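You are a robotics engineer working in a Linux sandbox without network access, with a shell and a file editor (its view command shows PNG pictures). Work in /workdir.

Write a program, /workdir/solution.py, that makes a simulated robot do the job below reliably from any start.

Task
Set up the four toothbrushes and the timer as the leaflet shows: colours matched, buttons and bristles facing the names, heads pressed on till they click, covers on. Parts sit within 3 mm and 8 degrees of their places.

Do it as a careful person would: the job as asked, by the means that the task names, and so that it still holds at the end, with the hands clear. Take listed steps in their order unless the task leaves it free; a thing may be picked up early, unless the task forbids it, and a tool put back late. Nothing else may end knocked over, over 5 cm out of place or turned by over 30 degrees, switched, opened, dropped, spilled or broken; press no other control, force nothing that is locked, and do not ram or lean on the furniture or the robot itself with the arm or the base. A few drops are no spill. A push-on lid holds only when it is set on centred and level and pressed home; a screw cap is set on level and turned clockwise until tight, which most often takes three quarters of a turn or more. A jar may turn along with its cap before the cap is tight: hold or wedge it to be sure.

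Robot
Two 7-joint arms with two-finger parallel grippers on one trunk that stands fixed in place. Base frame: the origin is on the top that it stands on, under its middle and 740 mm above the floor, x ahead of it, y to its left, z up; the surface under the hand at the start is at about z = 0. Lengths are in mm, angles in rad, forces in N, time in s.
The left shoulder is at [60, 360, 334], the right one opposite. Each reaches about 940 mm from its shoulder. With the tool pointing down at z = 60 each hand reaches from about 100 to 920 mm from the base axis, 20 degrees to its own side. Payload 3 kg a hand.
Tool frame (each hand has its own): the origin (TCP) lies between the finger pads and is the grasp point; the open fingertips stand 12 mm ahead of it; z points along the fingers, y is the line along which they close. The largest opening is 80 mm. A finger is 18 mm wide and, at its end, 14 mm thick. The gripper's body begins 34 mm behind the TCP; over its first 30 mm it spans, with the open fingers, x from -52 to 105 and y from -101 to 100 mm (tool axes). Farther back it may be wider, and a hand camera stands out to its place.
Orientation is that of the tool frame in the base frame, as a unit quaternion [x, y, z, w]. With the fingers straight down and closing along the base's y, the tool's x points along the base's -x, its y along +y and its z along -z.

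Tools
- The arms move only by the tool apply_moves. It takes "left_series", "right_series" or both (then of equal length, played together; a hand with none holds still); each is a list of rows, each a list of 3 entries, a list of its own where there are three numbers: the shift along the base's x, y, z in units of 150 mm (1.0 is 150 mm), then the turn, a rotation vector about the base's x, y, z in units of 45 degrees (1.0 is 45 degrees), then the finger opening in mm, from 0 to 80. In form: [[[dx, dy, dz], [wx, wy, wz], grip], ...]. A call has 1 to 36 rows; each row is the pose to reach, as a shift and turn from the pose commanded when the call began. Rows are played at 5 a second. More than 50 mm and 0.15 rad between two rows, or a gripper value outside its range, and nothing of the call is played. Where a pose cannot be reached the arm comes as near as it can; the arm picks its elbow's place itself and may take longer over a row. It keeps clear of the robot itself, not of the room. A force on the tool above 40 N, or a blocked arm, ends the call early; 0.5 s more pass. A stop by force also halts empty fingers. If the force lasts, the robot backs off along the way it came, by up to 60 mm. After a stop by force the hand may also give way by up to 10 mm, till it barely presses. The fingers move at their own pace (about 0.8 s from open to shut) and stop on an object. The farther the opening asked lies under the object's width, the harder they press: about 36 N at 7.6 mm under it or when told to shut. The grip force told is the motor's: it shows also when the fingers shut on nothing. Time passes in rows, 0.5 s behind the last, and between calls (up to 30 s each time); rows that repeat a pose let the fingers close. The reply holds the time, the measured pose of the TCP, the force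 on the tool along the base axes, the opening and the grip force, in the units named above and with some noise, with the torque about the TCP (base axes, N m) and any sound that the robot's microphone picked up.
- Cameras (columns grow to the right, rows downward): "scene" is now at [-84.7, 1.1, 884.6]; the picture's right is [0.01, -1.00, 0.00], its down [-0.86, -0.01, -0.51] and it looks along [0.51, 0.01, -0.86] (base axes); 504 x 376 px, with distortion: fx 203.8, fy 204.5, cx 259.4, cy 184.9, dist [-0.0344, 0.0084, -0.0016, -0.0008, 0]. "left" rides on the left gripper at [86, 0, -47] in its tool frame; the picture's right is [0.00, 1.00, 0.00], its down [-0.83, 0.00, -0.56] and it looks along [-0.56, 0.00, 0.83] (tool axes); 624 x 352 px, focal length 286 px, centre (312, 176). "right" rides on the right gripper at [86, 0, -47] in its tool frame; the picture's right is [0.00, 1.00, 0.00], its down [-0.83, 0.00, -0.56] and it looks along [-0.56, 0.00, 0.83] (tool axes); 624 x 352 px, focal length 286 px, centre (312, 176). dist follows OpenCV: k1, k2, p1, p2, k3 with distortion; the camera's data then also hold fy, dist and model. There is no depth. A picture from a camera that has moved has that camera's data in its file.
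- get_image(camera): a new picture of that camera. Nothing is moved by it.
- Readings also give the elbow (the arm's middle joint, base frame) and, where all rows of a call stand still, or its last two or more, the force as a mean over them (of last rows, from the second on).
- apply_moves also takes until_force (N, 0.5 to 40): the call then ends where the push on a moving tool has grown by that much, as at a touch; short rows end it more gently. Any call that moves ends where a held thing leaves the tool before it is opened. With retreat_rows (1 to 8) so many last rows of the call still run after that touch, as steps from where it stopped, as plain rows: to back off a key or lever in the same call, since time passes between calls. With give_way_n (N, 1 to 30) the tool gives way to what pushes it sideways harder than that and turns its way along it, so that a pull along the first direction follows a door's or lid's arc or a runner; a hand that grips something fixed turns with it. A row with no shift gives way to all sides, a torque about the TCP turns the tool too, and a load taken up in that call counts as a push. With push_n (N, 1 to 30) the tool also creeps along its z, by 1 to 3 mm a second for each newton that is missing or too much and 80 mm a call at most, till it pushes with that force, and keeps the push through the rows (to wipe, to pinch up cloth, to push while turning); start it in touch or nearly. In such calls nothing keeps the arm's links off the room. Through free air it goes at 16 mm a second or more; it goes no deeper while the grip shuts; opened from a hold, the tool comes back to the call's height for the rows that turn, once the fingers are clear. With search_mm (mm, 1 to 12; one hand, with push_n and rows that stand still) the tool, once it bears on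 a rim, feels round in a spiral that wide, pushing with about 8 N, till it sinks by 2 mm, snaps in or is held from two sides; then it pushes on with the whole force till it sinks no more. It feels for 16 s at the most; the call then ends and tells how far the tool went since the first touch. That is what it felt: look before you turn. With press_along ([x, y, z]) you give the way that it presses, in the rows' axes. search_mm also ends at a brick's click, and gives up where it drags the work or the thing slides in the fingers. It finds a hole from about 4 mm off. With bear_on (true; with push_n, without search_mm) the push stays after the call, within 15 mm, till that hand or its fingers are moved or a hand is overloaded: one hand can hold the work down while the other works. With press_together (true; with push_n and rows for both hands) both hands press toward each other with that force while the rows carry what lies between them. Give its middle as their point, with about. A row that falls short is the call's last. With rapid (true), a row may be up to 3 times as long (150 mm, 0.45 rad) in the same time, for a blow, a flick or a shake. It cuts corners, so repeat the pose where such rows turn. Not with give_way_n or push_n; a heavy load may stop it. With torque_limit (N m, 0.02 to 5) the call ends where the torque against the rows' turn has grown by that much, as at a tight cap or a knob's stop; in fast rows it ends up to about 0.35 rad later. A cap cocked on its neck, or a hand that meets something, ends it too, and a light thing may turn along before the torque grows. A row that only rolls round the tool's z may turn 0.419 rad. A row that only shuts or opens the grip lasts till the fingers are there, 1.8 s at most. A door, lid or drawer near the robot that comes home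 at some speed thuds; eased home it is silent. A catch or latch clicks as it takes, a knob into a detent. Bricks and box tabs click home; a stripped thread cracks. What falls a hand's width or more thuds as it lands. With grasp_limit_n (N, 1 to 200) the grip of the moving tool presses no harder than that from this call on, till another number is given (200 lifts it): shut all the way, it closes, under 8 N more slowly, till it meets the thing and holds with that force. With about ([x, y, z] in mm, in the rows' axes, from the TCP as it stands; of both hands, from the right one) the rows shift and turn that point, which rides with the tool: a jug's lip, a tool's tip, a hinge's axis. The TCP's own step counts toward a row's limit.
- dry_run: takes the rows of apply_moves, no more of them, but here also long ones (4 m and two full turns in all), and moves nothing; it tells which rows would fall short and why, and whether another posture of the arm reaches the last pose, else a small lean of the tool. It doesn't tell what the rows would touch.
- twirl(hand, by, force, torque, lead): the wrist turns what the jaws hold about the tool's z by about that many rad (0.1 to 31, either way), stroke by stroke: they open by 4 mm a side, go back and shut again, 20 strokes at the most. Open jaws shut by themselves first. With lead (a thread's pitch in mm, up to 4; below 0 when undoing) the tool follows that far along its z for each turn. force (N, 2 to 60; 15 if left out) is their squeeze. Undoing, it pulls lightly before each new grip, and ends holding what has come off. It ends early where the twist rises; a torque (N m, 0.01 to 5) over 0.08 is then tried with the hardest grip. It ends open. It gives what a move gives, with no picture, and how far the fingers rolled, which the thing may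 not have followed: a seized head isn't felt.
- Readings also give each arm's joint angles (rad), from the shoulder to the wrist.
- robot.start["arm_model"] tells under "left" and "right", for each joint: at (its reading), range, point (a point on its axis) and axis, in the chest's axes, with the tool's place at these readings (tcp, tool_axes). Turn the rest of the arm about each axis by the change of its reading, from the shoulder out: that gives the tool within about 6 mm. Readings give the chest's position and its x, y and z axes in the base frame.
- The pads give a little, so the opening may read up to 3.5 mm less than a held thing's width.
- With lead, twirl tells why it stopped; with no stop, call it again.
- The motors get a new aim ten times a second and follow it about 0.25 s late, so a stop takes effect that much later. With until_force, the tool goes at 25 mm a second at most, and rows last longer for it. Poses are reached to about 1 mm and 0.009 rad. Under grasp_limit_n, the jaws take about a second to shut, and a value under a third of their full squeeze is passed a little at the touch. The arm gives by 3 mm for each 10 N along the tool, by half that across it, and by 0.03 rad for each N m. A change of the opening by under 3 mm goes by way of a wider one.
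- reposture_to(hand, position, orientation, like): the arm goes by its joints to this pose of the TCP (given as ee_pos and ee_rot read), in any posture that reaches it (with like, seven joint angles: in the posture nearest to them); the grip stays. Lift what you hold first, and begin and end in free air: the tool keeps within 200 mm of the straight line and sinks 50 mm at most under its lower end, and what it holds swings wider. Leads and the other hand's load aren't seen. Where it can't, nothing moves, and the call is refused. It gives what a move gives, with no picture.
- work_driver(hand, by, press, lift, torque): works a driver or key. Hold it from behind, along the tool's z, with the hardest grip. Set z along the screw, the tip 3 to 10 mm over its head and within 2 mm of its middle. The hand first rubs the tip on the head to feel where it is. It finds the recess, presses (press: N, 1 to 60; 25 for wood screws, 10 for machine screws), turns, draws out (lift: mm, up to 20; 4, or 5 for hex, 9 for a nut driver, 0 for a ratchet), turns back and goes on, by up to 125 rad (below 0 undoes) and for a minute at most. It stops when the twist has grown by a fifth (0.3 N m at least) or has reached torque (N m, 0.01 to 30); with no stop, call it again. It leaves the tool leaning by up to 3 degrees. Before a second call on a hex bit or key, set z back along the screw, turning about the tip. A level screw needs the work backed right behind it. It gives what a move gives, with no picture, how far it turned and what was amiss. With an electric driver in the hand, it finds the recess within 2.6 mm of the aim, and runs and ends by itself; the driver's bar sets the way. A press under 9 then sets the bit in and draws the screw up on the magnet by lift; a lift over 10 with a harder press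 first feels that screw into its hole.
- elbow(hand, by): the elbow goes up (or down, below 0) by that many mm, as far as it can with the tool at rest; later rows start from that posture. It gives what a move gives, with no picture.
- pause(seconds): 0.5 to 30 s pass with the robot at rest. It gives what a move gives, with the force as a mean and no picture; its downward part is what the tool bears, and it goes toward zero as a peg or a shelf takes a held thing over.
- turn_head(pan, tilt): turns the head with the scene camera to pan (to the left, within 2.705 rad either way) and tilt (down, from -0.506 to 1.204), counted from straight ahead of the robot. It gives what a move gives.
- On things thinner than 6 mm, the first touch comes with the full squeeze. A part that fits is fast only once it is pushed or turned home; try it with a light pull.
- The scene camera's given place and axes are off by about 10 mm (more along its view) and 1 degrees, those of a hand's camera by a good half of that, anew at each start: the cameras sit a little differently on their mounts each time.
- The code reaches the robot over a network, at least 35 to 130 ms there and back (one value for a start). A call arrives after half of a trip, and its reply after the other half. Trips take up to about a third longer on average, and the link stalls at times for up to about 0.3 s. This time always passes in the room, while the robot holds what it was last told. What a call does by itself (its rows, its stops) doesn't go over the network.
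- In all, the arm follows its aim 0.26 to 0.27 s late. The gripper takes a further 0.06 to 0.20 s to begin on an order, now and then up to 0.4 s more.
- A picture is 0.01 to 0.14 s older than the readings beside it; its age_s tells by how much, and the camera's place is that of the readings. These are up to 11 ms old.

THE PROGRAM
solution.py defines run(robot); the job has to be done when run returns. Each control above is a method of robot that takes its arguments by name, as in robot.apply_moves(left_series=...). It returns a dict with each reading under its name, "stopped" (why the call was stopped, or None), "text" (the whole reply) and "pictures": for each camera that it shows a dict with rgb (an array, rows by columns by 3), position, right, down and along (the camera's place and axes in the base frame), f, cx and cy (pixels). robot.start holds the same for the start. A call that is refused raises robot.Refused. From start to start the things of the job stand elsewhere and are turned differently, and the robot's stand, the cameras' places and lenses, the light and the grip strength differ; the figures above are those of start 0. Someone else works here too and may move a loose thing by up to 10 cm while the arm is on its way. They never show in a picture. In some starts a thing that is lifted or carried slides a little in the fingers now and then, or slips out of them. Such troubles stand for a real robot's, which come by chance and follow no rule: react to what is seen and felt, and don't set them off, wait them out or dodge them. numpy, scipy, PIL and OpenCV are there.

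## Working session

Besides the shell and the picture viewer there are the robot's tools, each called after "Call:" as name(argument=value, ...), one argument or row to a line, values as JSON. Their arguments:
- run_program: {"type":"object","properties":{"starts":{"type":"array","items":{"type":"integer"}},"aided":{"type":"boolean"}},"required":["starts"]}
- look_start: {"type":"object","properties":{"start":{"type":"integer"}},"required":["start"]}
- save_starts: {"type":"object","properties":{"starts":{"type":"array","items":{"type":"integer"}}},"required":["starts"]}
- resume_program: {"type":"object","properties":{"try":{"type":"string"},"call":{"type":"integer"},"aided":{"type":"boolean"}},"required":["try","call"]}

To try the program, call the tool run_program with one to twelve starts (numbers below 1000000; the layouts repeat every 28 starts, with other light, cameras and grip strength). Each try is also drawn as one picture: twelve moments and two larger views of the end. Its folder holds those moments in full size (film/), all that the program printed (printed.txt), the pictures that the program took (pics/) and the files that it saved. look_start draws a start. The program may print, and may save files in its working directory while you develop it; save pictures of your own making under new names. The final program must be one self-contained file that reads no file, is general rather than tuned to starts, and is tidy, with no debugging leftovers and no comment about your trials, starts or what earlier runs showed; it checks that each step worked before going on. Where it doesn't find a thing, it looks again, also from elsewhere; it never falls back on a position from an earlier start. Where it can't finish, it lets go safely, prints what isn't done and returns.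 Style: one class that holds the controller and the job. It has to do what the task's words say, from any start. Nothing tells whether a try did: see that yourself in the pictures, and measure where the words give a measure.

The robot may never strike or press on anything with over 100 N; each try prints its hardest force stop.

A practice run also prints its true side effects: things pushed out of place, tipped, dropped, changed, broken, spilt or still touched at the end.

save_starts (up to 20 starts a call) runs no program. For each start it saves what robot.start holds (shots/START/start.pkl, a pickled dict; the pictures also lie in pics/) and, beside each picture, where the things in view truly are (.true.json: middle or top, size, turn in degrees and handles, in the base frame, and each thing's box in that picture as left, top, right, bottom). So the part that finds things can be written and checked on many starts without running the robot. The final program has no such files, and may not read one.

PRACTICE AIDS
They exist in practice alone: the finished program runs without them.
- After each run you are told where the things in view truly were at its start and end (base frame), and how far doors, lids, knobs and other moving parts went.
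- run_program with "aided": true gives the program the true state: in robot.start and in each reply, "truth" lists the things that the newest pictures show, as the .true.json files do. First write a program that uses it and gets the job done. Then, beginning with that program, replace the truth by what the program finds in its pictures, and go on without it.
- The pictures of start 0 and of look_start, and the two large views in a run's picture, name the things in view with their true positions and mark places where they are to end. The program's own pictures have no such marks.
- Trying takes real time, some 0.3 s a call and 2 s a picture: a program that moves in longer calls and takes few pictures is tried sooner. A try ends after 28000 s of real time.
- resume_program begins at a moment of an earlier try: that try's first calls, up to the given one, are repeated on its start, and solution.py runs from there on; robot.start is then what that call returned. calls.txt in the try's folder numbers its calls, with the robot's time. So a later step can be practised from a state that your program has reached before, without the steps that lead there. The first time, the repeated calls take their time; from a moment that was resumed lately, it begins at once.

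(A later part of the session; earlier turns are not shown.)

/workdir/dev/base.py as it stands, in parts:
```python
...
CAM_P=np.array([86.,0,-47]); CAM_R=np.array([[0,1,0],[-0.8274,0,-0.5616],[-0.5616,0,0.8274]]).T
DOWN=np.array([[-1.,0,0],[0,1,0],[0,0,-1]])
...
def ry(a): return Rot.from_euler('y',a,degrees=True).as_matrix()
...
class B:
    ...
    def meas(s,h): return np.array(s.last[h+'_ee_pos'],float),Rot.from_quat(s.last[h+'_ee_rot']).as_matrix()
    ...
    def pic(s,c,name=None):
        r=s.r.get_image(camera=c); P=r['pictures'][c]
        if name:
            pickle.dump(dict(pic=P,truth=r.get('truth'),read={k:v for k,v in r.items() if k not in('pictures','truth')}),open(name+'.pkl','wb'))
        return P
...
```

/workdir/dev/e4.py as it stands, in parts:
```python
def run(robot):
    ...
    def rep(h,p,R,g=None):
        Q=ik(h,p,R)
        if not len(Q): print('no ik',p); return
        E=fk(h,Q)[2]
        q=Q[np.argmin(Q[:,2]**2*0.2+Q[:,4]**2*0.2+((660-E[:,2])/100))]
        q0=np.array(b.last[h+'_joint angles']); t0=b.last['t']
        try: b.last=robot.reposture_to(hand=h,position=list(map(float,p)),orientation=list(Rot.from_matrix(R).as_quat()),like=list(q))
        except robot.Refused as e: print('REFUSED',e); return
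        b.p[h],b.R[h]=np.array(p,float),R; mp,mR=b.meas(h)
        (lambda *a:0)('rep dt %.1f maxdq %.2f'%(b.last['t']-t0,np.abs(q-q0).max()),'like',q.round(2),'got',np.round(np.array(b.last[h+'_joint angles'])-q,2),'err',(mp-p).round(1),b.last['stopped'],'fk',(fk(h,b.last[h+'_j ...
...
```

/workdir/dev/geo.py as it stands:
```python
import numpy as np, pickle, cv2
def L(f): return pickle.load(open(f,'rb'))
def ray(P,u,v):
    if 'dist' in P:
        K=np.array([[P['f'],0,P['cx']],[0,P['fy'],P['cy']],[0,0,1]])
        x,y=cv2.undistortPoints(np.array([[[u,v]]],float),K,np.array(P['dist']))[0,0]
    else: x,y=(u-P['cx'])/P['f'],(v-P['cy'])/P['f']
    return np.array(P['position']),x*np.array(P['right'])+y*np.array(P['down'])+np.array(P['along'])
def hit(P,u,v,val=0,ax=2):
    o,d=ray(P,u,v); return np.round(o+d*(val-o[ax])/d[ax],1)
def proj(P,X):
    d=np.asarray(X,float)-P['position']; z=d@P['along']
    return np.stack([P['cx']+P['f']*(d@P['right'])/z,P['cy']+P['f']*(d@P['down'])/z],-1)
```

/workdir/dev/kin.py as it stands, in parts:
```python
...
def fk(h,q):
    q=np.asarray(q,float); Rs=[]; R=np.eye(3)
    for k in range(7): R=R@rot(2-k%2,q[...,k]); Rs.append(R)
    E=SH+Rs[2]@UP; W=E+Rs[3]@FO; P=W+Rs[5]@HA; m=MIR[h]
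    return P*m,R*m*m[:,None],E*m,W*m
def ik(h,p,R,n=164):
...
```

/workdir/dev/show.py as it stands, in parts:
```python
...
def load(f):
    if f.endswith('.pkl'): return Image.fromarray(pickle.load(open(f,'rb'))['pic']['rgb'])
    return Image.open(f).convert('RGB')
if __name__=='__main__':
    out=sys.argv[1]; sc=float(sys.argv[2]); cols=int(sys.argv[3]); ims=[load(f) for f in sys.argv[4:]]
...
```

View /tmp/a.png

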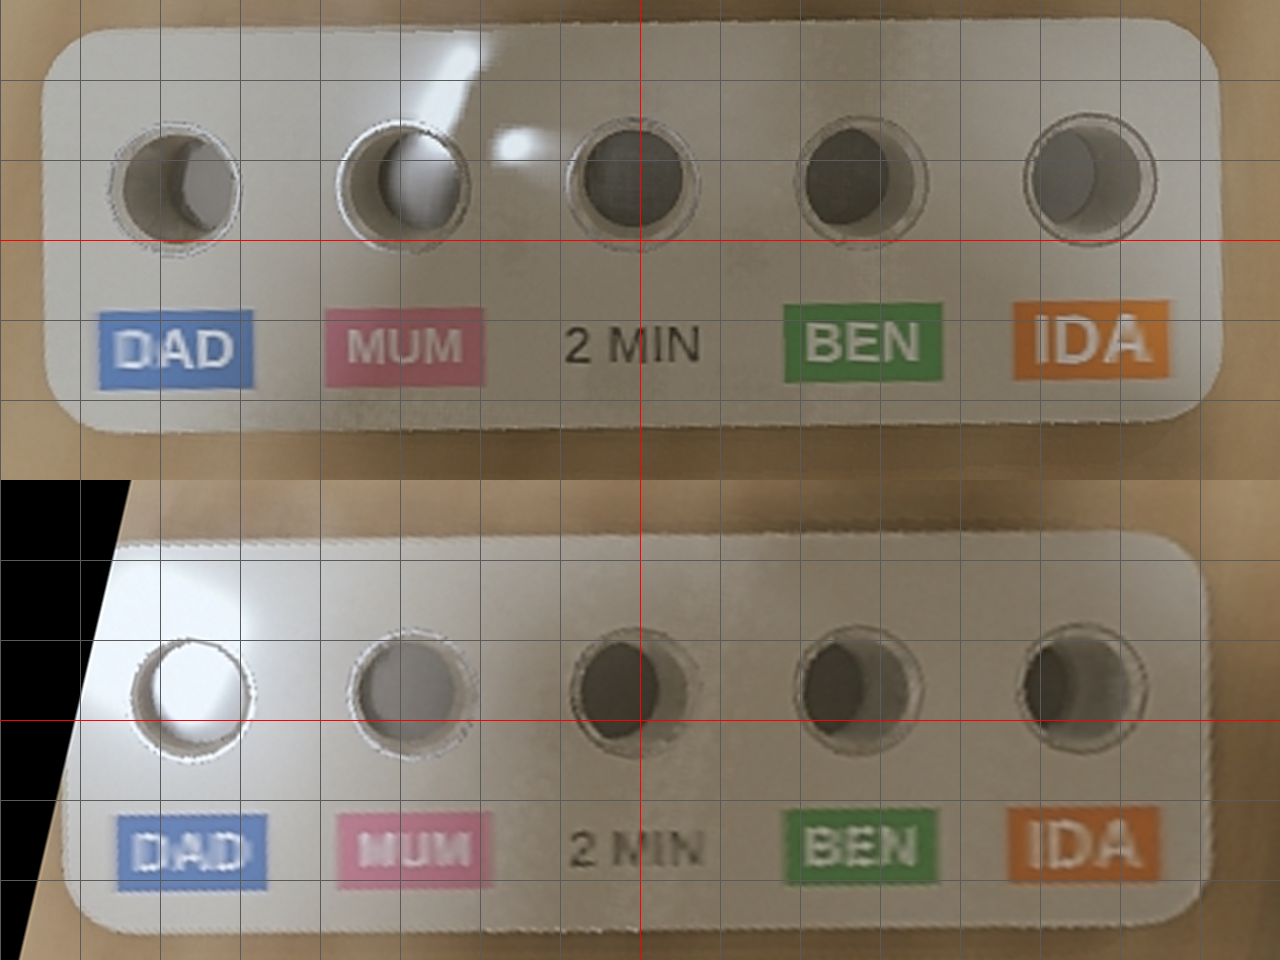

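```bash
cd /workdir; cat > dev/vis0.py <<'EOF'
import numpy as np, cv2, pickle
from scipy.spatial.transform import Rotation as Rot
from scipy.optimize import least_squares
from PIL import Image, ImageDraw
class V:
    def __init__(s,f,hand,cal=None):
        d=pickle.load(open(f,'rb')); P=d['pic']; s.truth=d.get('truth'); s.rgb=P['rgb']; s.img=P['rgb'].astype('f4'); s.hand=hand
        R=np.stack([P['right'],P['down'],P['along']],1); u,_,vt=np.linalg.svd(R); s.R0=u@vt; s.p0=np.array(P['position'],float); s.f0=P['f']
        s.set(np.zeros(10) if cal is None else cal)
    def set(s,c):
        s.R=s.R0@Rot.from_rotvec(c[3:6]/100).as_matrix(); s.p=s.p0+s.R0@c[:3]; s.f=s.f0*(1+c[6]/100); s.c=np.array([311.5,175.5])+c[7:9]; s.k=c[9]/100
    def proj(s,X):
        d=(np.asarray(X,float)-s.p)@s.R; n=d[...,:2]/d[...,2:]
        return s.c+s.f*n*(1+s.k*(n*n).sum(-1,keepdims=True))
    def ray(s,uv):
        n=(np.asarray(uv,float)-s.c)/s.f
        return np.concatenate([n,np.ones(n.shape[:-1]+(1,))],-1)@s.R.T
    def sample(s,uv): 
        uv=uv.astype('f4'); return cv2.remap(s.img,uv[...,0],uv[...,1],cv2.INTER_CUBIC,borderMode=cv2.BORDER_REPLICATE)
def edges(v,X,T,W,gate=None):
    uv=v.proj(X); t=v.proj(X+T*0.1)-uv; t/=np.linalg.norm(t,axis=1,keepdims=True); n=np.stack([-t[:,1],t[:,0]],1)
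    s=np.arange(-W-1,W+1.01,.25)
    pr=sum(v.sample(uv[:,None]+n[:,None]*s[:,None]+t[:,None]*o) for o in(-1,0,1))/3
    g=pr[:,4:]-pr[:,:-4]; s=s[2:-2]; m=np.linalg.norm(g,axis=-1)
    if gate is not None: m=gate(pr,m)
    k=np.argmax(m[:,1:-1],1)+1; i=np.arange(len(k)); a,b,c=m[i,k-1],m[i,k],m[i,k+1]
    off=s[k]+.25*np.clip(.5*(a-c)/np.minimum(a-2*b+c,-1e-6),-1,1)
    ok=(b>8)&(b>=a)&(b>=c)&(uv[:,0]>W+2)&(uv[:,0]<622-W)&(uv[:,1]>W+2)&(uv[:,1]<350-W)
    ok&=~((uv[:,1]>265)&(np.abs(np.abs(uv[:,0]-312)-185)<85))
    return uv+n*off[:,None],n,ok
def rz(a): return Rot.from_euler('z',a,degrees=True).as_matrix()
EOF
cat > dev/cal0.py <<'EOF'
import sys,glob; sys.path.insert(0,'dev')
from vis0 import *
R='runs/008_start0/'
vs=[V(R+'stand%d.pkl'%k,0) for k in range(7)]+[V(R+'rstand%d.pkl'%k,1) for k in range(4)]
def model(g):
    pitch,lv,lw,lh,z=g; X=[];T=[]
    for k in(-2,-1,1,2):
        c=np.array([k*pitch,lv,z])
        for sg in(1,-1):
            for a in np.linspace(-.85,.85,12): X.append(c+[a*lw/2,sg*lh/2,0]); T.append([-sg,0,0])
            for a in np.linspace(-.7,.7,6): X.append(c+[sg*lw/2,a*lh/2,0]); T.append([0,sg,0])
    return np.array(X),np.array(T,float)
def chroma(p): return p.max(-1)-p.min(-1)
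def gate(pr,m):
    c=chroma(pr); d=c[:,4:]-c[:,:-4]
    return m*(d*SG>0)
x=np.r_[284,88,13,56,-30,38,19,30,np.zeros(20)]
def world(x):
    X,T=model(x[3:8]); Rz=rz(x[2]); return X@Rz.T+[x[0],x[1],0],T@Rz.T
# coarse: label centroids
HUE={-2:108,-1:172,1:55,2:12}
obs=[]
for v in vs:
    hsv=cv2.cvtColor(v.rgb,cv2.COLOR_RGB2HSV)
    for k,hh in HUE.items():
        c=v.proj(np.array([284,88,30])+rz(13)@[56*k,-30,0])
        dh=np.abs((hsv[...,0].astype(int)-hh+90)%180-90)
        m=((dh<(6 if k==2 else 16))&(hsv[...,1]>(135 if k==2 else 50))).astype('u1'); m=cv2.morphologyEx(m,cv2.MORPH_CLOSE,np.ones((7,7)))
        n,l,st,ce=cv2.connectedComponentsWithStats(m)
        cand=[i for i in range(1,n) if st[i,4]>200 and np.linalg.norm(ce[i]-c)<20]
        if cand and 20<c[0]<600 and 30<c[1]<300: obs.append((v,k,ce[cand[0]]))
def setc(x):
    for v in vs: v.set(x[8+10*v.hand:18+10*v.hand])
def run(free,x):
    prior=np.r_[np.full(8,1e3),np.tile([5,5,5,1,1,1,1,3,3,2],2)]; x0=x.copy(); x0[8:]=0
    def full(y): z=x.copy(); z[free]=y; return z
    for W in(None,4,2,1.5):
        setc(x)
        if W:
            X,T=world(x); E=[edges(v,X,T,W,gate) for v in vs]
        def res(y):
            z=full(y); setc(z)
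            if not W: r=[v.proj(np.array([z[0],z[1],30])+rz(z[2])@[56*k,-30,0])-c for v,k,c in obs]
            else:
                X,_=world(z); r=[((v.proj(X)-e)*n).sum(1)[ok] for v,(e,n,ok) in zip(vs,E)]
            return np.concatenate(r+[(z-x0)/prior*.2])
        r=least_squares(res,x[free],loss='soft_l1',f_scale=.3); x=full(r.x)
    print('mad',np.median(np.abs(r.fun)).round(3),len(r.fun),x[:8].round(2),'\n',x[8:18].round(2),'\n',x[18:].round(2)); return x
np.set_printoptions(suppress=True,linewidth=150)
SG=float(sys.argv[1])
base=[0,1,2,5,6]
c6=list(range(8,14))+list(range(18,24))
x6=run(base+c6,x.copy())
x7=run(base+c6+[14,24],x.copy())
np.save('/tmp/cal7.npy',x7)
run(base+list(range(8,28)),x.copy())
run(base+[3,7]+list(range(8,28)),x.copy())
EOF
python3 dev/cal0.py 1; python3 dev/cal0.py -1
```

```text
mad 0.579 688 [283.93  88.16  22.19  56.   -30.    36.77  15.51  30.  ] 
 [-10.02   0.26   6.59  -2.14   5.   -12.98   0.     0.     0.     0.  ] 
 [ -7.56  -4.97  -1.97  -2.99   4.45 -12.46   0.     0.     0.     0.  ]
mad 0.532 699 [283.92  88.23  23.01  56.   -30.    36.66  15.6   30.  ] 
 [ -9.98   1.12   7.96  -1.8    5.18 -14.31  -0.93   0.     0.     0.  ] 
 [-10.03  -4.68 -10.49  -2.89   5.23 -13.62   3.26   0.     0.     0.  ]
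mad 0.449 688 [283.4   88.05  20.49  56.   -30.    36.23  15.85  30.  ] 
 [-10.53  -4.56  -0.41   5.46   2.55  -9.83   3.63  -5.87 -28.5   -8.57] 
 [  0.71  -3.8    7.72  -1.01   2.89 -10.28  -4.64   4.6   -3.77   5.72]
mad 0.441 730 [283.75  85.97  21.5   61.16 -30.    39.8   17.16  23.33] 
 [-15.42   0.42  14.69   5.91   3.27 -11.75  -9.69 -11.09 -18.6   -6.83] 
 [ -3.36  -6.6  -22.04  -5.15   4.77 -11.46   0.27   5.82   9.24   0.99]
mad 0.269 1531 [283.22  89.03  14.06  56.   -30.    38.31  19.2   30.  ] 
 [-0.06  2.66  4.64 -0.29  0.53 -0.74  0.    0.    0.    0.  ] 
 [ 0.84  2.36  0.49  0.69  0.94 -0.6   0.    0.    0.    0.  ]
mad 0.272 1532 [283.24  89.    14.23  56.   -30.    38.33  19.2   30.  ] 
 [-0.24  3.01  6.6  -0.14  0.6  -1.03 -0.98  0.    0.    0.  ] 
 [ 0.68  2.36  1.69  0.71  1.01 -0.88 -0.53  0.    0.    0.  ]
mad 0.272 1544 [283.21  89.04  14.17  56.   -30.    38.44  19.19  30.  ] 
 [-0.15  2.85  7.13  0.15  0.94 -0.93 -0.95  1.15 -1.08 -1.14] 
 [ 1.29  2.23 13.25  2.87  1.24 -0.75 -4.2   1.2  -5.91 -5.97]
mad 0.258 1545 [283.08  89.14  14.    55.86 -30.    38.32  19.15  29.15] 
 [ 0.11  3.    7.76  0.16  0.81 -0.67 -0.71  1.14 -0.43 -0.93] 
 [ 1.84  1.87 15.95  2.89  1.22 -0.5  -4.65  1.76 -5.79 -6.02]
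```

```bash
cd /workdir; cat >> dev/cal0.py <<'EOF'
x=x6; setc(x); X,T=world(x)
ims=[]
for v in vs:
    e,n,ok=edges(v,X,T,2,gate); r=((e-v.proj(X))*n).sum(1); r[~ok]=np.nan
    r=r.reshape(4,2,18)
    import warnings; warnings.simplefilter('ignore')
    print(' | '.join(' '.join('%5.2f'%a for a in (np.nanmedian(q[0,:12]),np.nanmedian(q[1,:12]),np.nanmedian(q[0,12:]),np.nanmedian(q[1,12:]))) for q in r))
v=vs[4]; c=v.proj(X[:72].mean(0)).astype(int)
im=Image.fromarray(v.rgb[c[1]-35:c[1]+35,c[0]-80:c[0]+80]).resize((1280,560),Image.NEAREST); d=ImageDraw.Draw(im)
for p in (v.proj(X)-c+[80.5,35.5])*8: d.ellipse([*(p-2),*(p+2)],fill='red')
im.save('/tmp/a.png')
EOF
python3 dev/cal0.py -1 | tail -11
```

```text
 0.70 -0.67 -0.33 -0.74 |  0.68 -0.61 -0.06  0.92 |  0.63 -0.61  0.27 -0.51 |  0.60 -0.61 -0.05 -0.15
 0.03 -0.07 -0.81  0.39 |  0.20 -0.13  0.68  1.08 |  0.42 -0.44  0.25 -0.82 |  0.52 -0.60 -0.67 -0.07
-0.12 -0.18 -0.53  0.30 |  0.09 -0.14 -0.22  0.70 |  0.18 -0.17  0.25  0.22 |  0.33 -0.13   nan  0.40
 0.00 -0.04 -1.26  0.04 |  0.07  0.00 -0.72  1.80 |  0.08 -0.07 -0.28  0.31 |  0.10 -0.10 -0.91  0.43
-0.03  0.17 -1.20  0.16 | -0.04  0.28 -0.70  1.38 | -0.22  0.36 -0.10  0.90 | -0.24  0.33 -0.96  0.18
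  nan   nan   nan   nan |  0.29  0.00 -0.52  0.86 |  0.12  0.01  0.42  0.37 |  0.06  0.08   nan -0.04
 0.20 -0.26 -0.27 -0.01 |  0.34 -0.08  0.07  0.35 |  0.28 -0.21  0.26 -0.35 |  0.31 -0.13  0.29  0.04
-0.33  0.21  1.38   nan | -0.24  0.19  1.78 -0.94 | -0.25  0.08  0.23 -0.49 | -0.26  0.05 -0.44 -0.02
-0.07 -0.12  1.11   nan | -0.15  0.06  0.92 -0.55 | -0.40  0.25  0.23 -1.20 | -0.55  0.27 -0.95  0.05
-0.35  0.10  0.76 -1.19 | -0.31  0.21  1.09 -0.57 | -0.31  0.24  0.61 -0.38 | -0.33  0.31 -0.19  0.15
-0.41  0.20  1.51 -2.21 | -0.30  0.22  0.78 -0.88 | -0.35  0.15  0.89 -1.43 | -0.35  0.18 -0.09 -0.61
```

View /tmp/a.png

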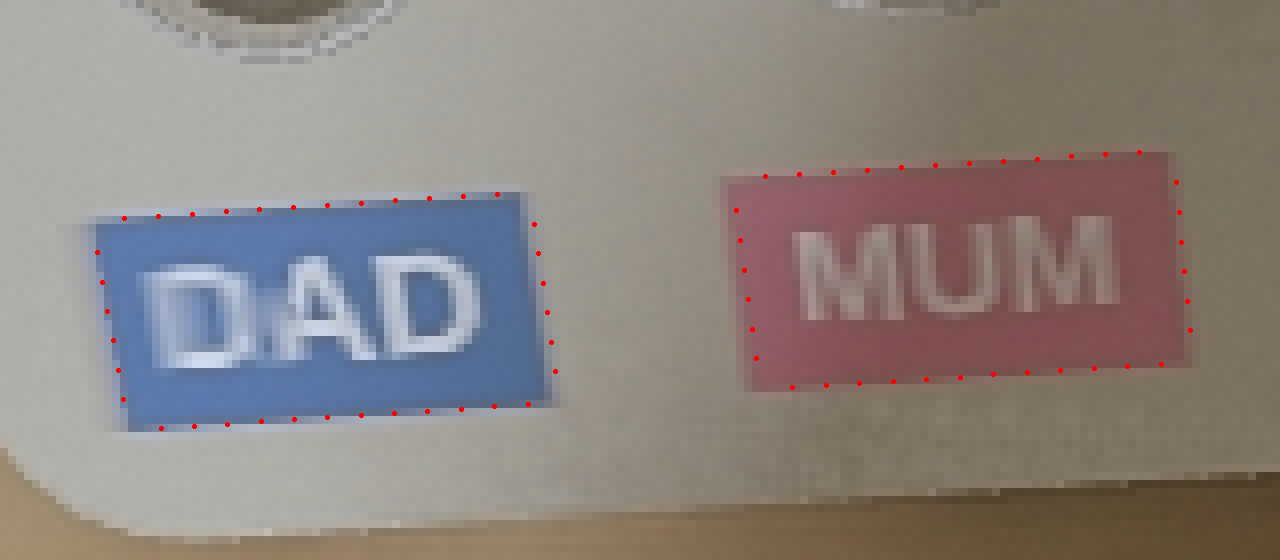

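```bash
cd /workdir; python3 - <<'EOF'
import pickle
d=pickle.load(open('runs/008_start0/stand0.pkl','rb')); print(d['read'])
s=open('dev/base.py').read()
s=s.replace("read={k:v for k,v in r.items() if k not in('pictures','truth')}","read={k:v for k,v in s.last.items() if k not in('pictures','truth')}")
open('dev/base.py','w').write(s)
EOF
cat > dev/e5.py <<'EOF'
def run(robot):
    b=B(robot)
    def rep(h,p,R,g=None):
        Q=ik(h,p,R)
        if not len(Q): print('no ik',p); return False
        E=fk(h,Q)[2]
        q=Q[np.argmin(Q[:,2]**2*0.2+Q[:,4]**2*0.2+((660-E[:,2])/100))]
        try: b.last=robot.reposture_to(hand=h,position=list(map(float,p)),orientation=list(Rot.from_matrix(R).as_quat()),like=list(q))
        except robot.Refused as e: print('REFUSED',e); return False
        b.p[h],b.R[h]=np.array(p,float),R; return True
    rep('right',[450,-400,300],DOWN)
    C=np.array([284,88,30.])
    def look(h,T,dist,R,name):
        pos=T-R@CAM_R[:,2]*dist
        if rep(h,pos-R@CAM_P,R): b.last=robot.pause(seconds=0.5); b.pic(h,name); 
    L=[(0,15,260,0,80),(0,15,260,0,-110),(-80,0,270,70,0),(-80,0,260,-60,-30),(-170,0,270,0,-80),(-170,0,280,0,50),(-80,30,190,0,-30),(13,25,250,0,0),(-45,10,330,0,-100)]
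    for k,(yaw,t,dist,dx,dy) in enumerate(L): look('left',C+[dx,dy,0],dist,rz(yaw)@ry(t)@DOWN,'stand%d'%k)
    rep('left',[450,400,300],DOWN)
    for k,(yaw,t,dist,dx,dy) in enumerate(L): look('right',C+[dx,-dy*.7,0],dist,rz(-yaw)@ry(t)@DOWN,'rstand%d'%k)
    rep('right',[450,-400,300],DOWN)
EOF
cat dev/base.py dev/kin.py dev/e5.py > solution.py
```

```text
{'stopped': None, 'text': 'taken', 'taken': ''}
```

Call:
run_program(
  starts=[0],
  aided=true,
)

```text
start 0: the program ran to its end; ended at 66 s after 57 calls; force stops 0; side effects: none; picture: runs/009_start0/film.png
truly, at the start (base frame, mm): stone toothbrush stand middle [284.0, 88.0, 15.0], turned 13.0 degrees; blue toothbrush handle middle [407.0, 321.0, 78.0], turned -89.0 degrees; bristle cover middle [431.0, -126.0, 15.0], turned -151.0 degrees; pink toothbrush handle middle [405.0, 433.0, 78.0], turned -89.0 degrees; bristle cover middle [404.0, -329.0, 19.0], turned 18.0 degrees; green toothbrush handle middle [407.0, 266.0, 78.0], turned -89.0 degrees; bristle cover middle [449.0, -31.0, 15.0], turned 69.0 degrees; orange toothbrush handle middle [406.0, 377.0, 78.0], turned -89.0 degrees; bristle cover middle [286.0, -434.0, 15.0], turned 68.0 degrees; sand timer middle [435.0, -210.0, 51.0], turned -92.0 degrees; brush head middle [355.0, -201.0, 44.0], turned -90.0 degrees; brush head middle [355.0, -257.0, 44.0], turned -90.0 degrees; brush head middle [355.0, -313.0, 44.0], turned -90.0 degrees; brush head middle [355.0, -369.0, 44.0], turned -90.0 degrees; toothbrush leaflet middle [583.0, -7.0, 133.0], turned -89.0 degrees; handle tray middle [361.0, 349.0, 10.0], turned -89.0 degrees
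truly, at the end (base frame, mm): stone toothbrush stand middle [284.0, 88.0, 15.0], turned 13.0 degrees; blue toothbrush handle middle [407.0, 321.0, 78.0], turned -89.0 degrees; bristle cover middle [431.0, -126.0, 15.0], turned -151.0 degrees; pink toothbrush handle middle [405.0, 433.0, 78.0], turned -89.0 degrees; pink marker ring middle [317.0, 264.0, 14.0], turned -89.0 degrees; bristle cover middle [404.0, -329.0, 19.0], turned 18.0 degrees; green toothbrush handle middle [407.0, 266.0, 78.0], turned -89.0 degrees; bristle cover middle [449.0, -31.0, 15.0], turned 69.0 degrees; orange toothbrush handle middle [406.0, 377.0, 78.0], turned -89.0 degrees; bristle cover middle [286.0, -434.0, 15.0], turned 68.0 degrees; sand timer middle [435.0, -210.0, 51.0], turned -92.0 degrees; brush head middle [355.0, -201.0, 44.0], turned -90.0 degrees; brush head middle [355.0, -257.0, 44.0], turned -90.0 degrees; brush head middle [355.0, -313.0, 44.0], turned -90.0 degrees; brush head middle [355.0, -369.0, 44.0], turned -90.0 degrees; handle tray middle [361.0, 349.0, 10.0], turned -89.0 degrees
```

```bash
cd /workdir; python3 -c "
import sys,glob; sys.path.insert(0,'dev')
from geo import *
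exec(open('dev/base.py').read())
np.set_printoptions(suppress=True,linewidth=150)
for f in sorted(glob.glob('runs/009_start0/*stand*.pkl')):
    d=L(f); h='right' if 'rstand' in f else 'left'; P=d['pic']; R=Rot.from_quat(d['read'][h+'_ee_rot']).as_matrix(); p=np.array(d['read'][h+'_ee_pos'])
    Rc=np.stack([P['right'],P['down'],P['along']],1)
    dp=P['position']-p-R@CAM_P; w=Rot.from_matrix(Rc@(R@CAM_R).T).as_rotvec()*1000
    print(h,'base',dp.round(1),w.round(1),' tool',(R.T@dp).round(1),(R.T@w).round(1))
"
```

```text
right base [0.6 0.3 1.1] [-1.2  0.3  1.5]  tool [-0.3  0.3 -1.2] [ 1.5  0.3 -1.2]
right base [0.7 0.7 1. ] [-1.4  0.2 -0.8]  tool [-0.4  0.7 -1.2] [1.1 0.2 1.1]
right base [0.4 0.7 1.3] [ 0.5  0.1 -0. ]  tool [-0.8 -0.2 -1.3] [-0.2 -0.5  0. ]
right base [0.3 1.  1.1] [ 0.4  0.5 -0. ]  tool [-1.  -0.1 -1.1] [-0.6 -0.3  0. ]
right base [0.1 0.3 1.4] [-1.5  2.9 -0.3]  tool [ 0.1 -0.4 -1.4] [-2.  -2.6  0.2]
right base [0.  0.4 1.1] [-1.7  2.8 -0.3]  tool [-0.  -0.4 -1.1] [-2.2 -2.4  0.3]
right base [0.5 1.  1.3] [-1.3 -0.   1.9]  tool [-0.2 -0.3 -1.7] [ 1.2  1.3 -1.5]
right base [0.8 0.4 1. ] [-2.4 -0.6  1.7]  tool [-0.2  0.6 -1.2] [ 2.7 -1.2 -0.6]
right base [0.5 0.9 1.4] [-0.5  1.   0.3]  tool [-0.7  0.3 -1.5] [-0.3  1.1 -0.4]
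left base [-0.3  1.1 -0.8] [-1.6  1.1 -0.1]  tool [0.1 1.1 0.8] [1.5 1.1 0.6]
left base [-0.7  0.9 -0.7] [-1.7  0.7  0.2]  tool [0.5 0.9 0.9] [1.7 0.6 0.2]
left base [-0.9  0.8 -0.5] [-1.5 -0.5 -0.8]  tool [ 1.  -0.8  0.5] [-0.2 -1.5  0.8]
left base [-1.   0.8 -0.8] [-1.5  0.3  0.9]  tool [ 1.  -0.8  0.8] [ 0.5 -1.5 -0.9]
left base [-1.4  1.  -0.6] [-1.6  1.3  0.2]  tool [-1.2 -1.2  0.6] [-1.4 -1.6 -0.2]
left base [-1.3  0.9 -0.5] [-1.   1.4  0.2]  tool [-1.1 -1.1  0.5] [-0.8 -1.5 -0.2]
left base [-0.9  0.7 -0.8] [-1.4  0.5 -1.3]  tool [ 0.3 -0.7  1.1] [-0.  -1.2  1.5]
left base [-0.6  1.4 -1. ] [-2.1 -0.9 -0.2]  tool [-0.1  1.5  1.1] [ 1.9 -0.4  1.2]
left base [-0.6  0.9 -0.7] [-3.1  0.7 -0.4]  tool [0.9 0.2 0.9] [ 2.6 -1.8  0.8]
```

```bash
cd /workdir; cat > dev/cal1.py <<'EOF'
import sys,glob; sys.path.insert(0,'dev')
from vis0 import *
exec(open('dev/base.py').read().split('class B')[0])
np.set_printoptions(suppress=True,linewidth=150)
fs=sorted(glob.glob('runs/009_start0/*stand*.pkl'))
def load(mode):
    vs=[]
    for f in fs:
        h=int('rstand' in f); v=V(f,h); r=pickle.load(open(f,'rb'))['read']; H=['left','right'][h]
        v.Rt=Rot.from_quat(r[H+'_ee_rot']).as_matrix(); v.pt=np.array(r[H+'_ee_pos']); vs.append(v)
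    w=np.mean([Rot.from_matrix(v.R0@(v.Rt@CAM_R).T).as_rotvec() for v in vs],0)
    for v in vs:
        if mode=='tcp': v.R0=v.Rt@Rot.from_matrix(CAM_R).as_matrix(); v.p0=v.pt+v.Rt@CAM_P
        if mode=='mix': v.R0=Rot.from_rotvec(-w).as_matrix()@v.R0; v.p0=v.pt+v.R0@CAM_R.T@CAM_P
        v.set(np.zeros(10))
    return vs
KS=(-2,-1,1,2)
def model(g):
    X=[];T=[]; lv,lh,z=g[8:11]
    for j,k in enumerate(KS):
        u0,u1=56*k-19.2+g[2*j],56*k+19.2+g[2*j+1]
        for sg in(1,-1):
            for a in np.linspace(.08,.92,12): X.append([u0+a*(u1-u0),lv+sg*lh/2,z]); T.append([-sg,0,0])
            for a in np.linspace(-.7,.7,6): X.append([u1 if sg>0 else u0,lv+a*lh/2,z]); T.append([0,sg,0])
    return np.array(X),np.array(T,float)
def chroma(p): return p.max(-1)-p.min(-1)
def gate(pr,m):
    c=chroma(pr); return m*(c[:,4:]-c[:,:-4]<0)
def world(x):
    X,T=model(x[3:14]); Rz=rz(x[2]); return X@Rz.T+[x[0],x[1],0],T@Rz.T
HUE={-2:108,-1:172,1:55,2:12}
def go(mode,extra=[]):
    vs=load(mode); obs=[]
    x=np.r_[284,88,13,np.zeros(8),-29,19.2,30,np.zeros(20)]
    for v in vs:
        hsv=cv2.cvtColor(v.rgb,cv2.COLOR_RGB2HSV)
        for k,hh in HUE.items():
            c=v.proj(np.array([284,88,30])+rz(13)@[56*k,-30,0]); dh=np.abs((hsv[...,0].astype(int)-hh+90)%180-90)
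            m=((dh<(6 if k==2 else 16))&(hsv[...,1]>(135 if k==2 else 50))).astype('u1'); m=cv2.morphologyEx(m,cv2.MORPH_CLOSE,np.ones((7,7)))
            n,l,st,ce=cv2.connectedComponentsWithStats(m)
            cand=[i for i in range(1,n) if st[i,4]>100 and np.linalg.norm(ce[i]-c)<20]
            if cand and 20<c[0]<600 and 30<c[1]<250: obs.append((v,k,ce[cand[0]]))
    def setc(x):
        for v in vs: v.set(x[14+10*v.hand:24+10*v.hand])
    free=list(range(11))+[12]+list(range(14,20))+list(range(24,30))+extra
    prior=np.r_[np.full(3,1e3),np.full(8,.5),np.full(3,1e3),np.tile([5,5,5,1,1,1,1,3,3,2],2)]; x0=x.copy()
    def full(y): z=x.copy(); z[free]=y; return z
    for W in(None,4,2,2):
        setc(x)
        if W: X,T=world(x); E=[edges(v,X,T,W,gate) for v in vs]
        def res(y):
            z=full(y); setc(z)
            if not W: r=[v.proj(np.array([z[0],z[1],30])+rz(z[2])@[56*k,-29,0])-c for v,k,c in obs]
            else: X,_=world(z); r=[((v.proj(X)-e)*n).sum(1)[ok] for v,(e,n,ok) in zip(vs,E)]
            return np.concatenate(r+[(z-x0)/prior*.2,[100*z[3:11].sum()]])
        r=least_squares(res,x[free],loss='soft_l1',f_scale=.3); x=full(r.x)
    print(mode,extra,'mad',np.median(np.abs(r.fun)).round(3),len(r.fun),x[:14].round(2),'\n   ',x[14:24].round(2),x[24:].round(2)); return x,vs
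if __name__=='__main__':
    for m in('given','tcp','mix'): x,vs=go(m)
    np.save('/tmp/cal.npy',x)
    go('mix',[20,30]); go('mix',[13]); go('mix',[20,21,22,23,30,31,32,33])
EOF
python3 dev/cal1.py
```

```text
given [] mad 0.231 2578 [283.7   88.12  13.17   0.54  -0.13  -0.46   0.45   0.25   0.04  -0.06  -0.63 -29.    19.17  30.  ] 
    [ 1.39  2.37  4.99 -0.47 -0.09  0.71  0.    0.    0.    0.  ] [ 3.49  1.93 -0.25  0.46 -0.09  0.64  0.    0.    0.    0.  ]
tcp [] mad 0.16 2579 [284.25  87.66  13.34   0.42  -0.29  -0.55   0.38   0.44   0.09   0.07  -0.56 -29.    19.18  30.  ] 
    [ 0.91  2.31  5.94 -0.44  0.05  0.47  0.    0.    0.    0.  ] [ 1.69  1.96 -2.04  0.07  0.51  0.42  0.    0.    0.    0.  ]
mix [] mad 0.106 2578 [284.23  87.65  13.37   0.46  -0.34  -0.57   0.4    0.4    0.11   0.08  -0.53 -29.    19.18  30.  ] 
    [ 0.95  2.44  5.86 -0.37  0.06  0.39  0.    0.    0.    0.  ] [ 2.02  2.16 -2.03  0.24  0.39  0.35  0.    0.    0.    0.  ]
mix [20, 30] mad 0.101 2578 [284.24  87.65  13.37   0.43  -0.35  -0.59   0.39   0.41   0.13   0.1   -0.52 -29.    19.19  30.  ] 
    [ 0.86  2.33  4.57 -0.42  0.1   0.38  0.51  0.    0.    0.  ] [ 2.12  2.15 -2.97  0.22  0.35  0.34  0.38  0.    0.    0.  ]
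mix [13] mad 0.104 2578 [284.2   87.65  13.37   0.47  -0.32  -0.54   0.41   0.4    0.1    0.06  -0.57 -29.    19.18  29.75] 
    [ 0.97  2.49  6.12 -0.31  0.05  0.39  0.    0.    0.    0.  ] [ 2.05  2.21 -1.76  0.29  0.38  0.36  0.    0.    0.    0.  ]
mix [20, 21, 22, 23, 30, 31, 32, 33] mad 0.099 2578 [284.25  87.65  13.37   0.42  -0.34  -0.57   0.38   0.38   0.1    0.09  -0.46 -29.    19.19  30.  ] 
    [ 0.95  2.36  4.82 -0.48  0.16  0.38  0.49  0.31  0.2  -0.31] [ 2.32  2.23 -3.47  0.03  0.4   0.33  0.57  0.37  0.66 -0.07]
```

```bash
cd /workdir; cat > dev/meas.py <<'EOF'
import sys,glob; sys.path.insert(0,'dev')
from cal1 import *
x=np.load('/tmp/cal.npy'); vs=load('given')
w=np.mean([Rot.from_matrix(v.R0@(v.Rt@CAM_R).T).as_rotvec() for v in vs],0)
# given = tcp + R*(CAM_P+e) + bias
BI={}
for h in(0,1):
    A=np.vstack([np.c_[np.eye(3),v.Rt] for v in vs if v.hand==h]); y=np.concatenate([v.p0-v.pt-v.Rt@CAM_P for v in vs if v.hand==h])
    BI[h]=np.linalg.solve(A.T@A+np.diag([0,0,0,.1,.1,.1]),A.T@y)
def CV(f,h):
    v=V(f,h); v.R0=Rot.from_rotvec(-w).as_matrix()@v.R0; v.Rt=v.R0@CAM_R.T; v.p0=v.p0-BI[h][:3]-v.Rt@BI[h][3:]; v.pt=v.p0-v.Rt@CAM_P; v.set(x[14+10*h:24+10*h]); return v
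def side(v,c,z0,z1,hw=20,s=6,step=10,e=None):
    d=np.r_[c,0]-v.p; d[2]=0; d/=np.linalg.norm(d); e=np.array([d[1],-d[0],0]) if e is None else np.array(e)
    a,z=np.meshgrid(np.arange(-hw,hw,1/s),np.arange(z1,z0,-1/s))
    X=np.r_[c,0]+a[...,None]*e+z[...,None]*[0,0,1]
    im=Image.fromarray(np.clip(v.sample(v.proj(X))*1.2,0,255).astype('u1')); d=ImageDraw.Draw(im)
    for zz in range(int(np.ceil(z0/step))*step,z1,step): d.line([0,(z1-zz)*s,2*hw*s,(z1-zz)*s],fill=(255,255,0)); d.text((0,(z1-zz)*s-11),str(zz),fill=(255,255,0))
    for aa in range(-hw//step*step,hw,step): d.line([(aa+hw)*s,0,(aa+hw)*s,(z1-z0)*s],fill=(255,0,0) if aa==0 else(255,255,0))
    return np.array(im)
def cat(ims,f='/tmp/a.png'):
    H=max(i.shape[0] for i in ims); Image.fromarray(np.hstack([np.pad(i,((H-i.shape[0],0),(0,6),(0,0))) for i in ims])).save(f)
if __name__=='__main__':
    print(w,BI)
    R='runs/008_start0/'; R6='runs/006_start0/'
    cat([side(CV(R+'handle3.pkl',0),[407,266],-5,160),side(CV(R+'handle0.pkl',0),[407,266],-5,160),side(CV(R+'handle3.pkl',0),[317,264],-5,40),
     side(CV(R6+'head_pre.pkl',1),[357,-201],-5,100),side(CV(R6+'timer_pre.pkl',1),[435,-210],-5,110)])
EOF
python3 dev/meas.py
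```

```text
[-0.0013721   0.00065342  0.00015796] {0: array([-0.97557416,  1.09300645, -0.91014584, -0.36306782,  0.02788744, -0.2529372 ]), 1: array([ 0.36235891,  0.49438259,  1.01724361, -0.29039321,  0.08790219, -0.24966505])}
```

View /tmp/a.png

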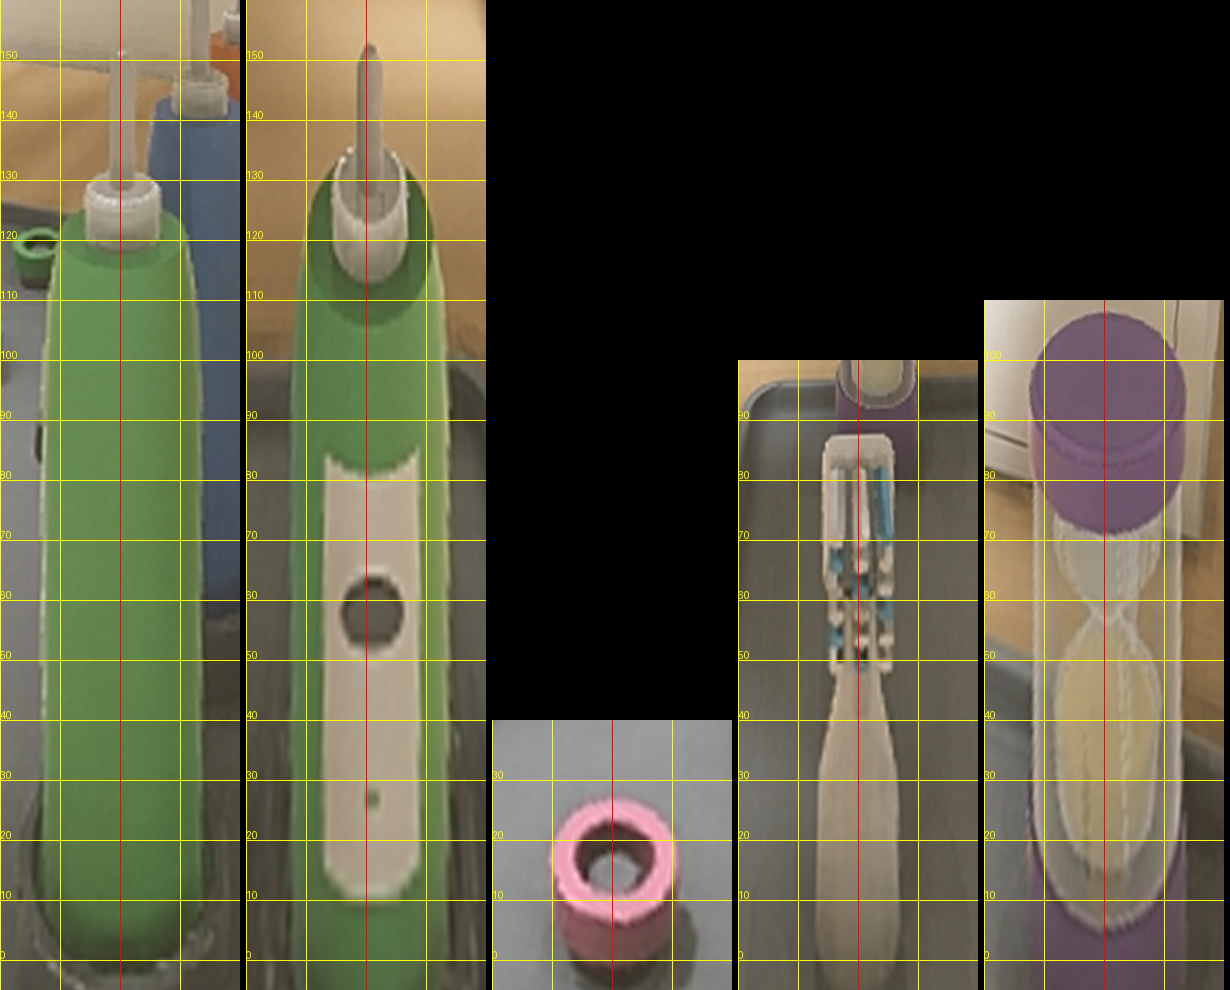

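```bash
cd /workdir; cat > dev/m2.py <<'EOF'
from meas import *
out=[]
for f,h in [('stand6',0),('rstand6',1),('stand7',0)]:
    v=CV('runs/009_start0/%s.pkl'%f,h); s=8
    u,vv=np.meshgrid(np.arange(-80,80,1/s),np.arange(31,-9,-1/s))
    X=np.stack([u,vv,0*u+30],-1)@rz(x[2]).T+[x[0],x[1],0]
    im=Image.fromarray(np.clip(v.sample(v.proj(X))*1.1,0,255).astype('u1')); d=ImageDraw.Draw(im)
    for k in(-1,0,1):
        for r in(14,16):
            for a in np.arange(0,6.28,.2):
                p=np.array([(56*k+r*np.cos(a)+80)*s,(20-r*np.sin(a))*s]); d.ellipse([*(p-1),*(p+1)],fill='red')
    out.append(np.array(im))
Image.fromarray(np.vstack(out)).save('/tmp/a.png')
EOF
PYTHONPATH=dev python3 dev/m2.py
cat > dev/e6.py <<'EOF'
def run(robot):
    b=B(robot)
    def rep(h,p,R,g=None):
        Q=ik(h,p,R); E=fk(h,Q)[2]
        q=Q[np.argmin(Q[:,2]**2*0.2+Q[:,4]**2*0.2+((660-E[:,2])/100))]
        b.last=robot.reposture_to(hand=h,position=list(map(float,p)),orientation=list(Rot.from_matrix(R).as_quat()),like=list(q))
        b.p[h],b.R[h]=np.array(p,float),R
    def log(h,tag=''):
        r=b.last; print(tag,r[h+'_ee_pos'],'F',r[h+'_wrist_force'],'T',r[h+'_ft_torque'],'o',r[h+'_opening'],{k:v for k,v in r.items() if 'sound' in k or 'hear' in k},(r['stopped'] or '')[:60])
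    def fine(h,T,R=None):
        b.go(h,T,R,hold=2,quiet=True)
        for i in range(3):
            e=T-b.meas(h)[0]
            if np.linalg.norm(e[:2])<.4: break
            b.go(h,b.p[h]+e*.8,hold=2,quiet=True)
    def pick(h,p,R,g0,name,up=60):
        p=np.array(p,float); b.go(h,g=g0,quiet=True); rep(h,p+[0,0,up],R); b.go(h,p+[0,0,8],step=15,quiet=True); fine(h,p); log(h,name+' at'); b.pic(h,name+'_at')
        b.go(h,g=0,hold=3,quiet=True); log(h,'shut'); b.go(h,b.p[h]+[0,0,30],step=8,quiet=True); log(h,'lift'); b.pic(h,name+'_own')
    def down(h,n,dz,fmax):
        for i in range(n):
            b.go(h,b.p[h]-[0,0,dz],hold=2,quiet=True); log(h,' d')
            if abs(b.last[h+'_wrist_force'][2])>fmax: break
    S=np.array([284.23,87.65,0])+rz(13.37)@[56,11,0]
    def side(h,z,name,yaw):
        R=rz(yaw)@ry(-25)@DOWN; rep(h,S+[0,0,z]-R@CAM_R[:,2]*290-R@CAM_P,R); b.last=robot.pause(seconds=.5); b.pic(h,name)
    rep('right',[450,-400,300],DOWN)
    h='left'; pick(h,[407.3,266,120],rz(-60)@DOWN,40,'handle'); R=rz(42.4)@DOWN
    rep(h,S+[0,0,165],R); fine(h,S+[0,0,152]); b.pic(h,'handle_over'); b.go(h,b.p[h]-[0,0,40],step=4,until_force=6); log(h)
    b.go(h,g=40,hold=2,quiet=True); b.go(h,b.p[h]+[0,0,120],quiet=True); b.pic(h,'handle_done')
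    rep(h,[400,400,260],rz(90)@DOWN); R=rz(0)@ry(10)@DOWN
    pick(h,[317.3,264,20],DOWN,36,'ring'); b.go(h,b.p[h]+[30,-30,150],quiet=True)
    rep(h,S+[0,0,180],DOWN); fine(h,S+[0,0,166]); b.pic(h,'ring_over'); b.go(h,b.p[h]-[0,0,22],step=4,until_force=4,quiet=True); down(h,12,1.5,8)
    b.pic(h,'ring_on'); b.go(h,g=36,hold=2,quiet=True); b.go(h,b.p[h]+[0,0,60],quiet=True); b.pic(h,'ring_done')
    rep(h,[400,400,300],DOWN)
    h='right'; pick(h,[357,-201,76],DOWN,30,'head'); b.go(h,b.p[h]+[0,0,150],quiet=True); R=rz(103.4)@DOWN
    rep(h,S+[0,0,250],R); fine(h,S+[0,0,232]); b.pic(h,'head_over'); b.last=robot.pause(seconds=.5); side('left',170,'head_side',-50)
    down(h,9,3,6); down(h,25,1,30); b.pic(h,'head_on'); b.pic('left','head_side2'); print(b.last['text'][-300:])
EOF
cat dev/base.py dev/kin.py dev/e6.py > solution.py
```

```text
Traceback (most recent call last):
  File "/workdir/dev/m2.py", line 1, in <module>
    from meas import *
  File "/workdir/dev/meas.py", line 2, in <module>
    from cal1 import *
  File "/workdir/dev/cal1.py", line 2, in <module>
    from vis0 import *
  File "/workdir/dev/vis0.py", line 1, in <module>
    import numpy as np, cv2, pickle
ModuleNotFoundError: No module named 'cv2'
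```

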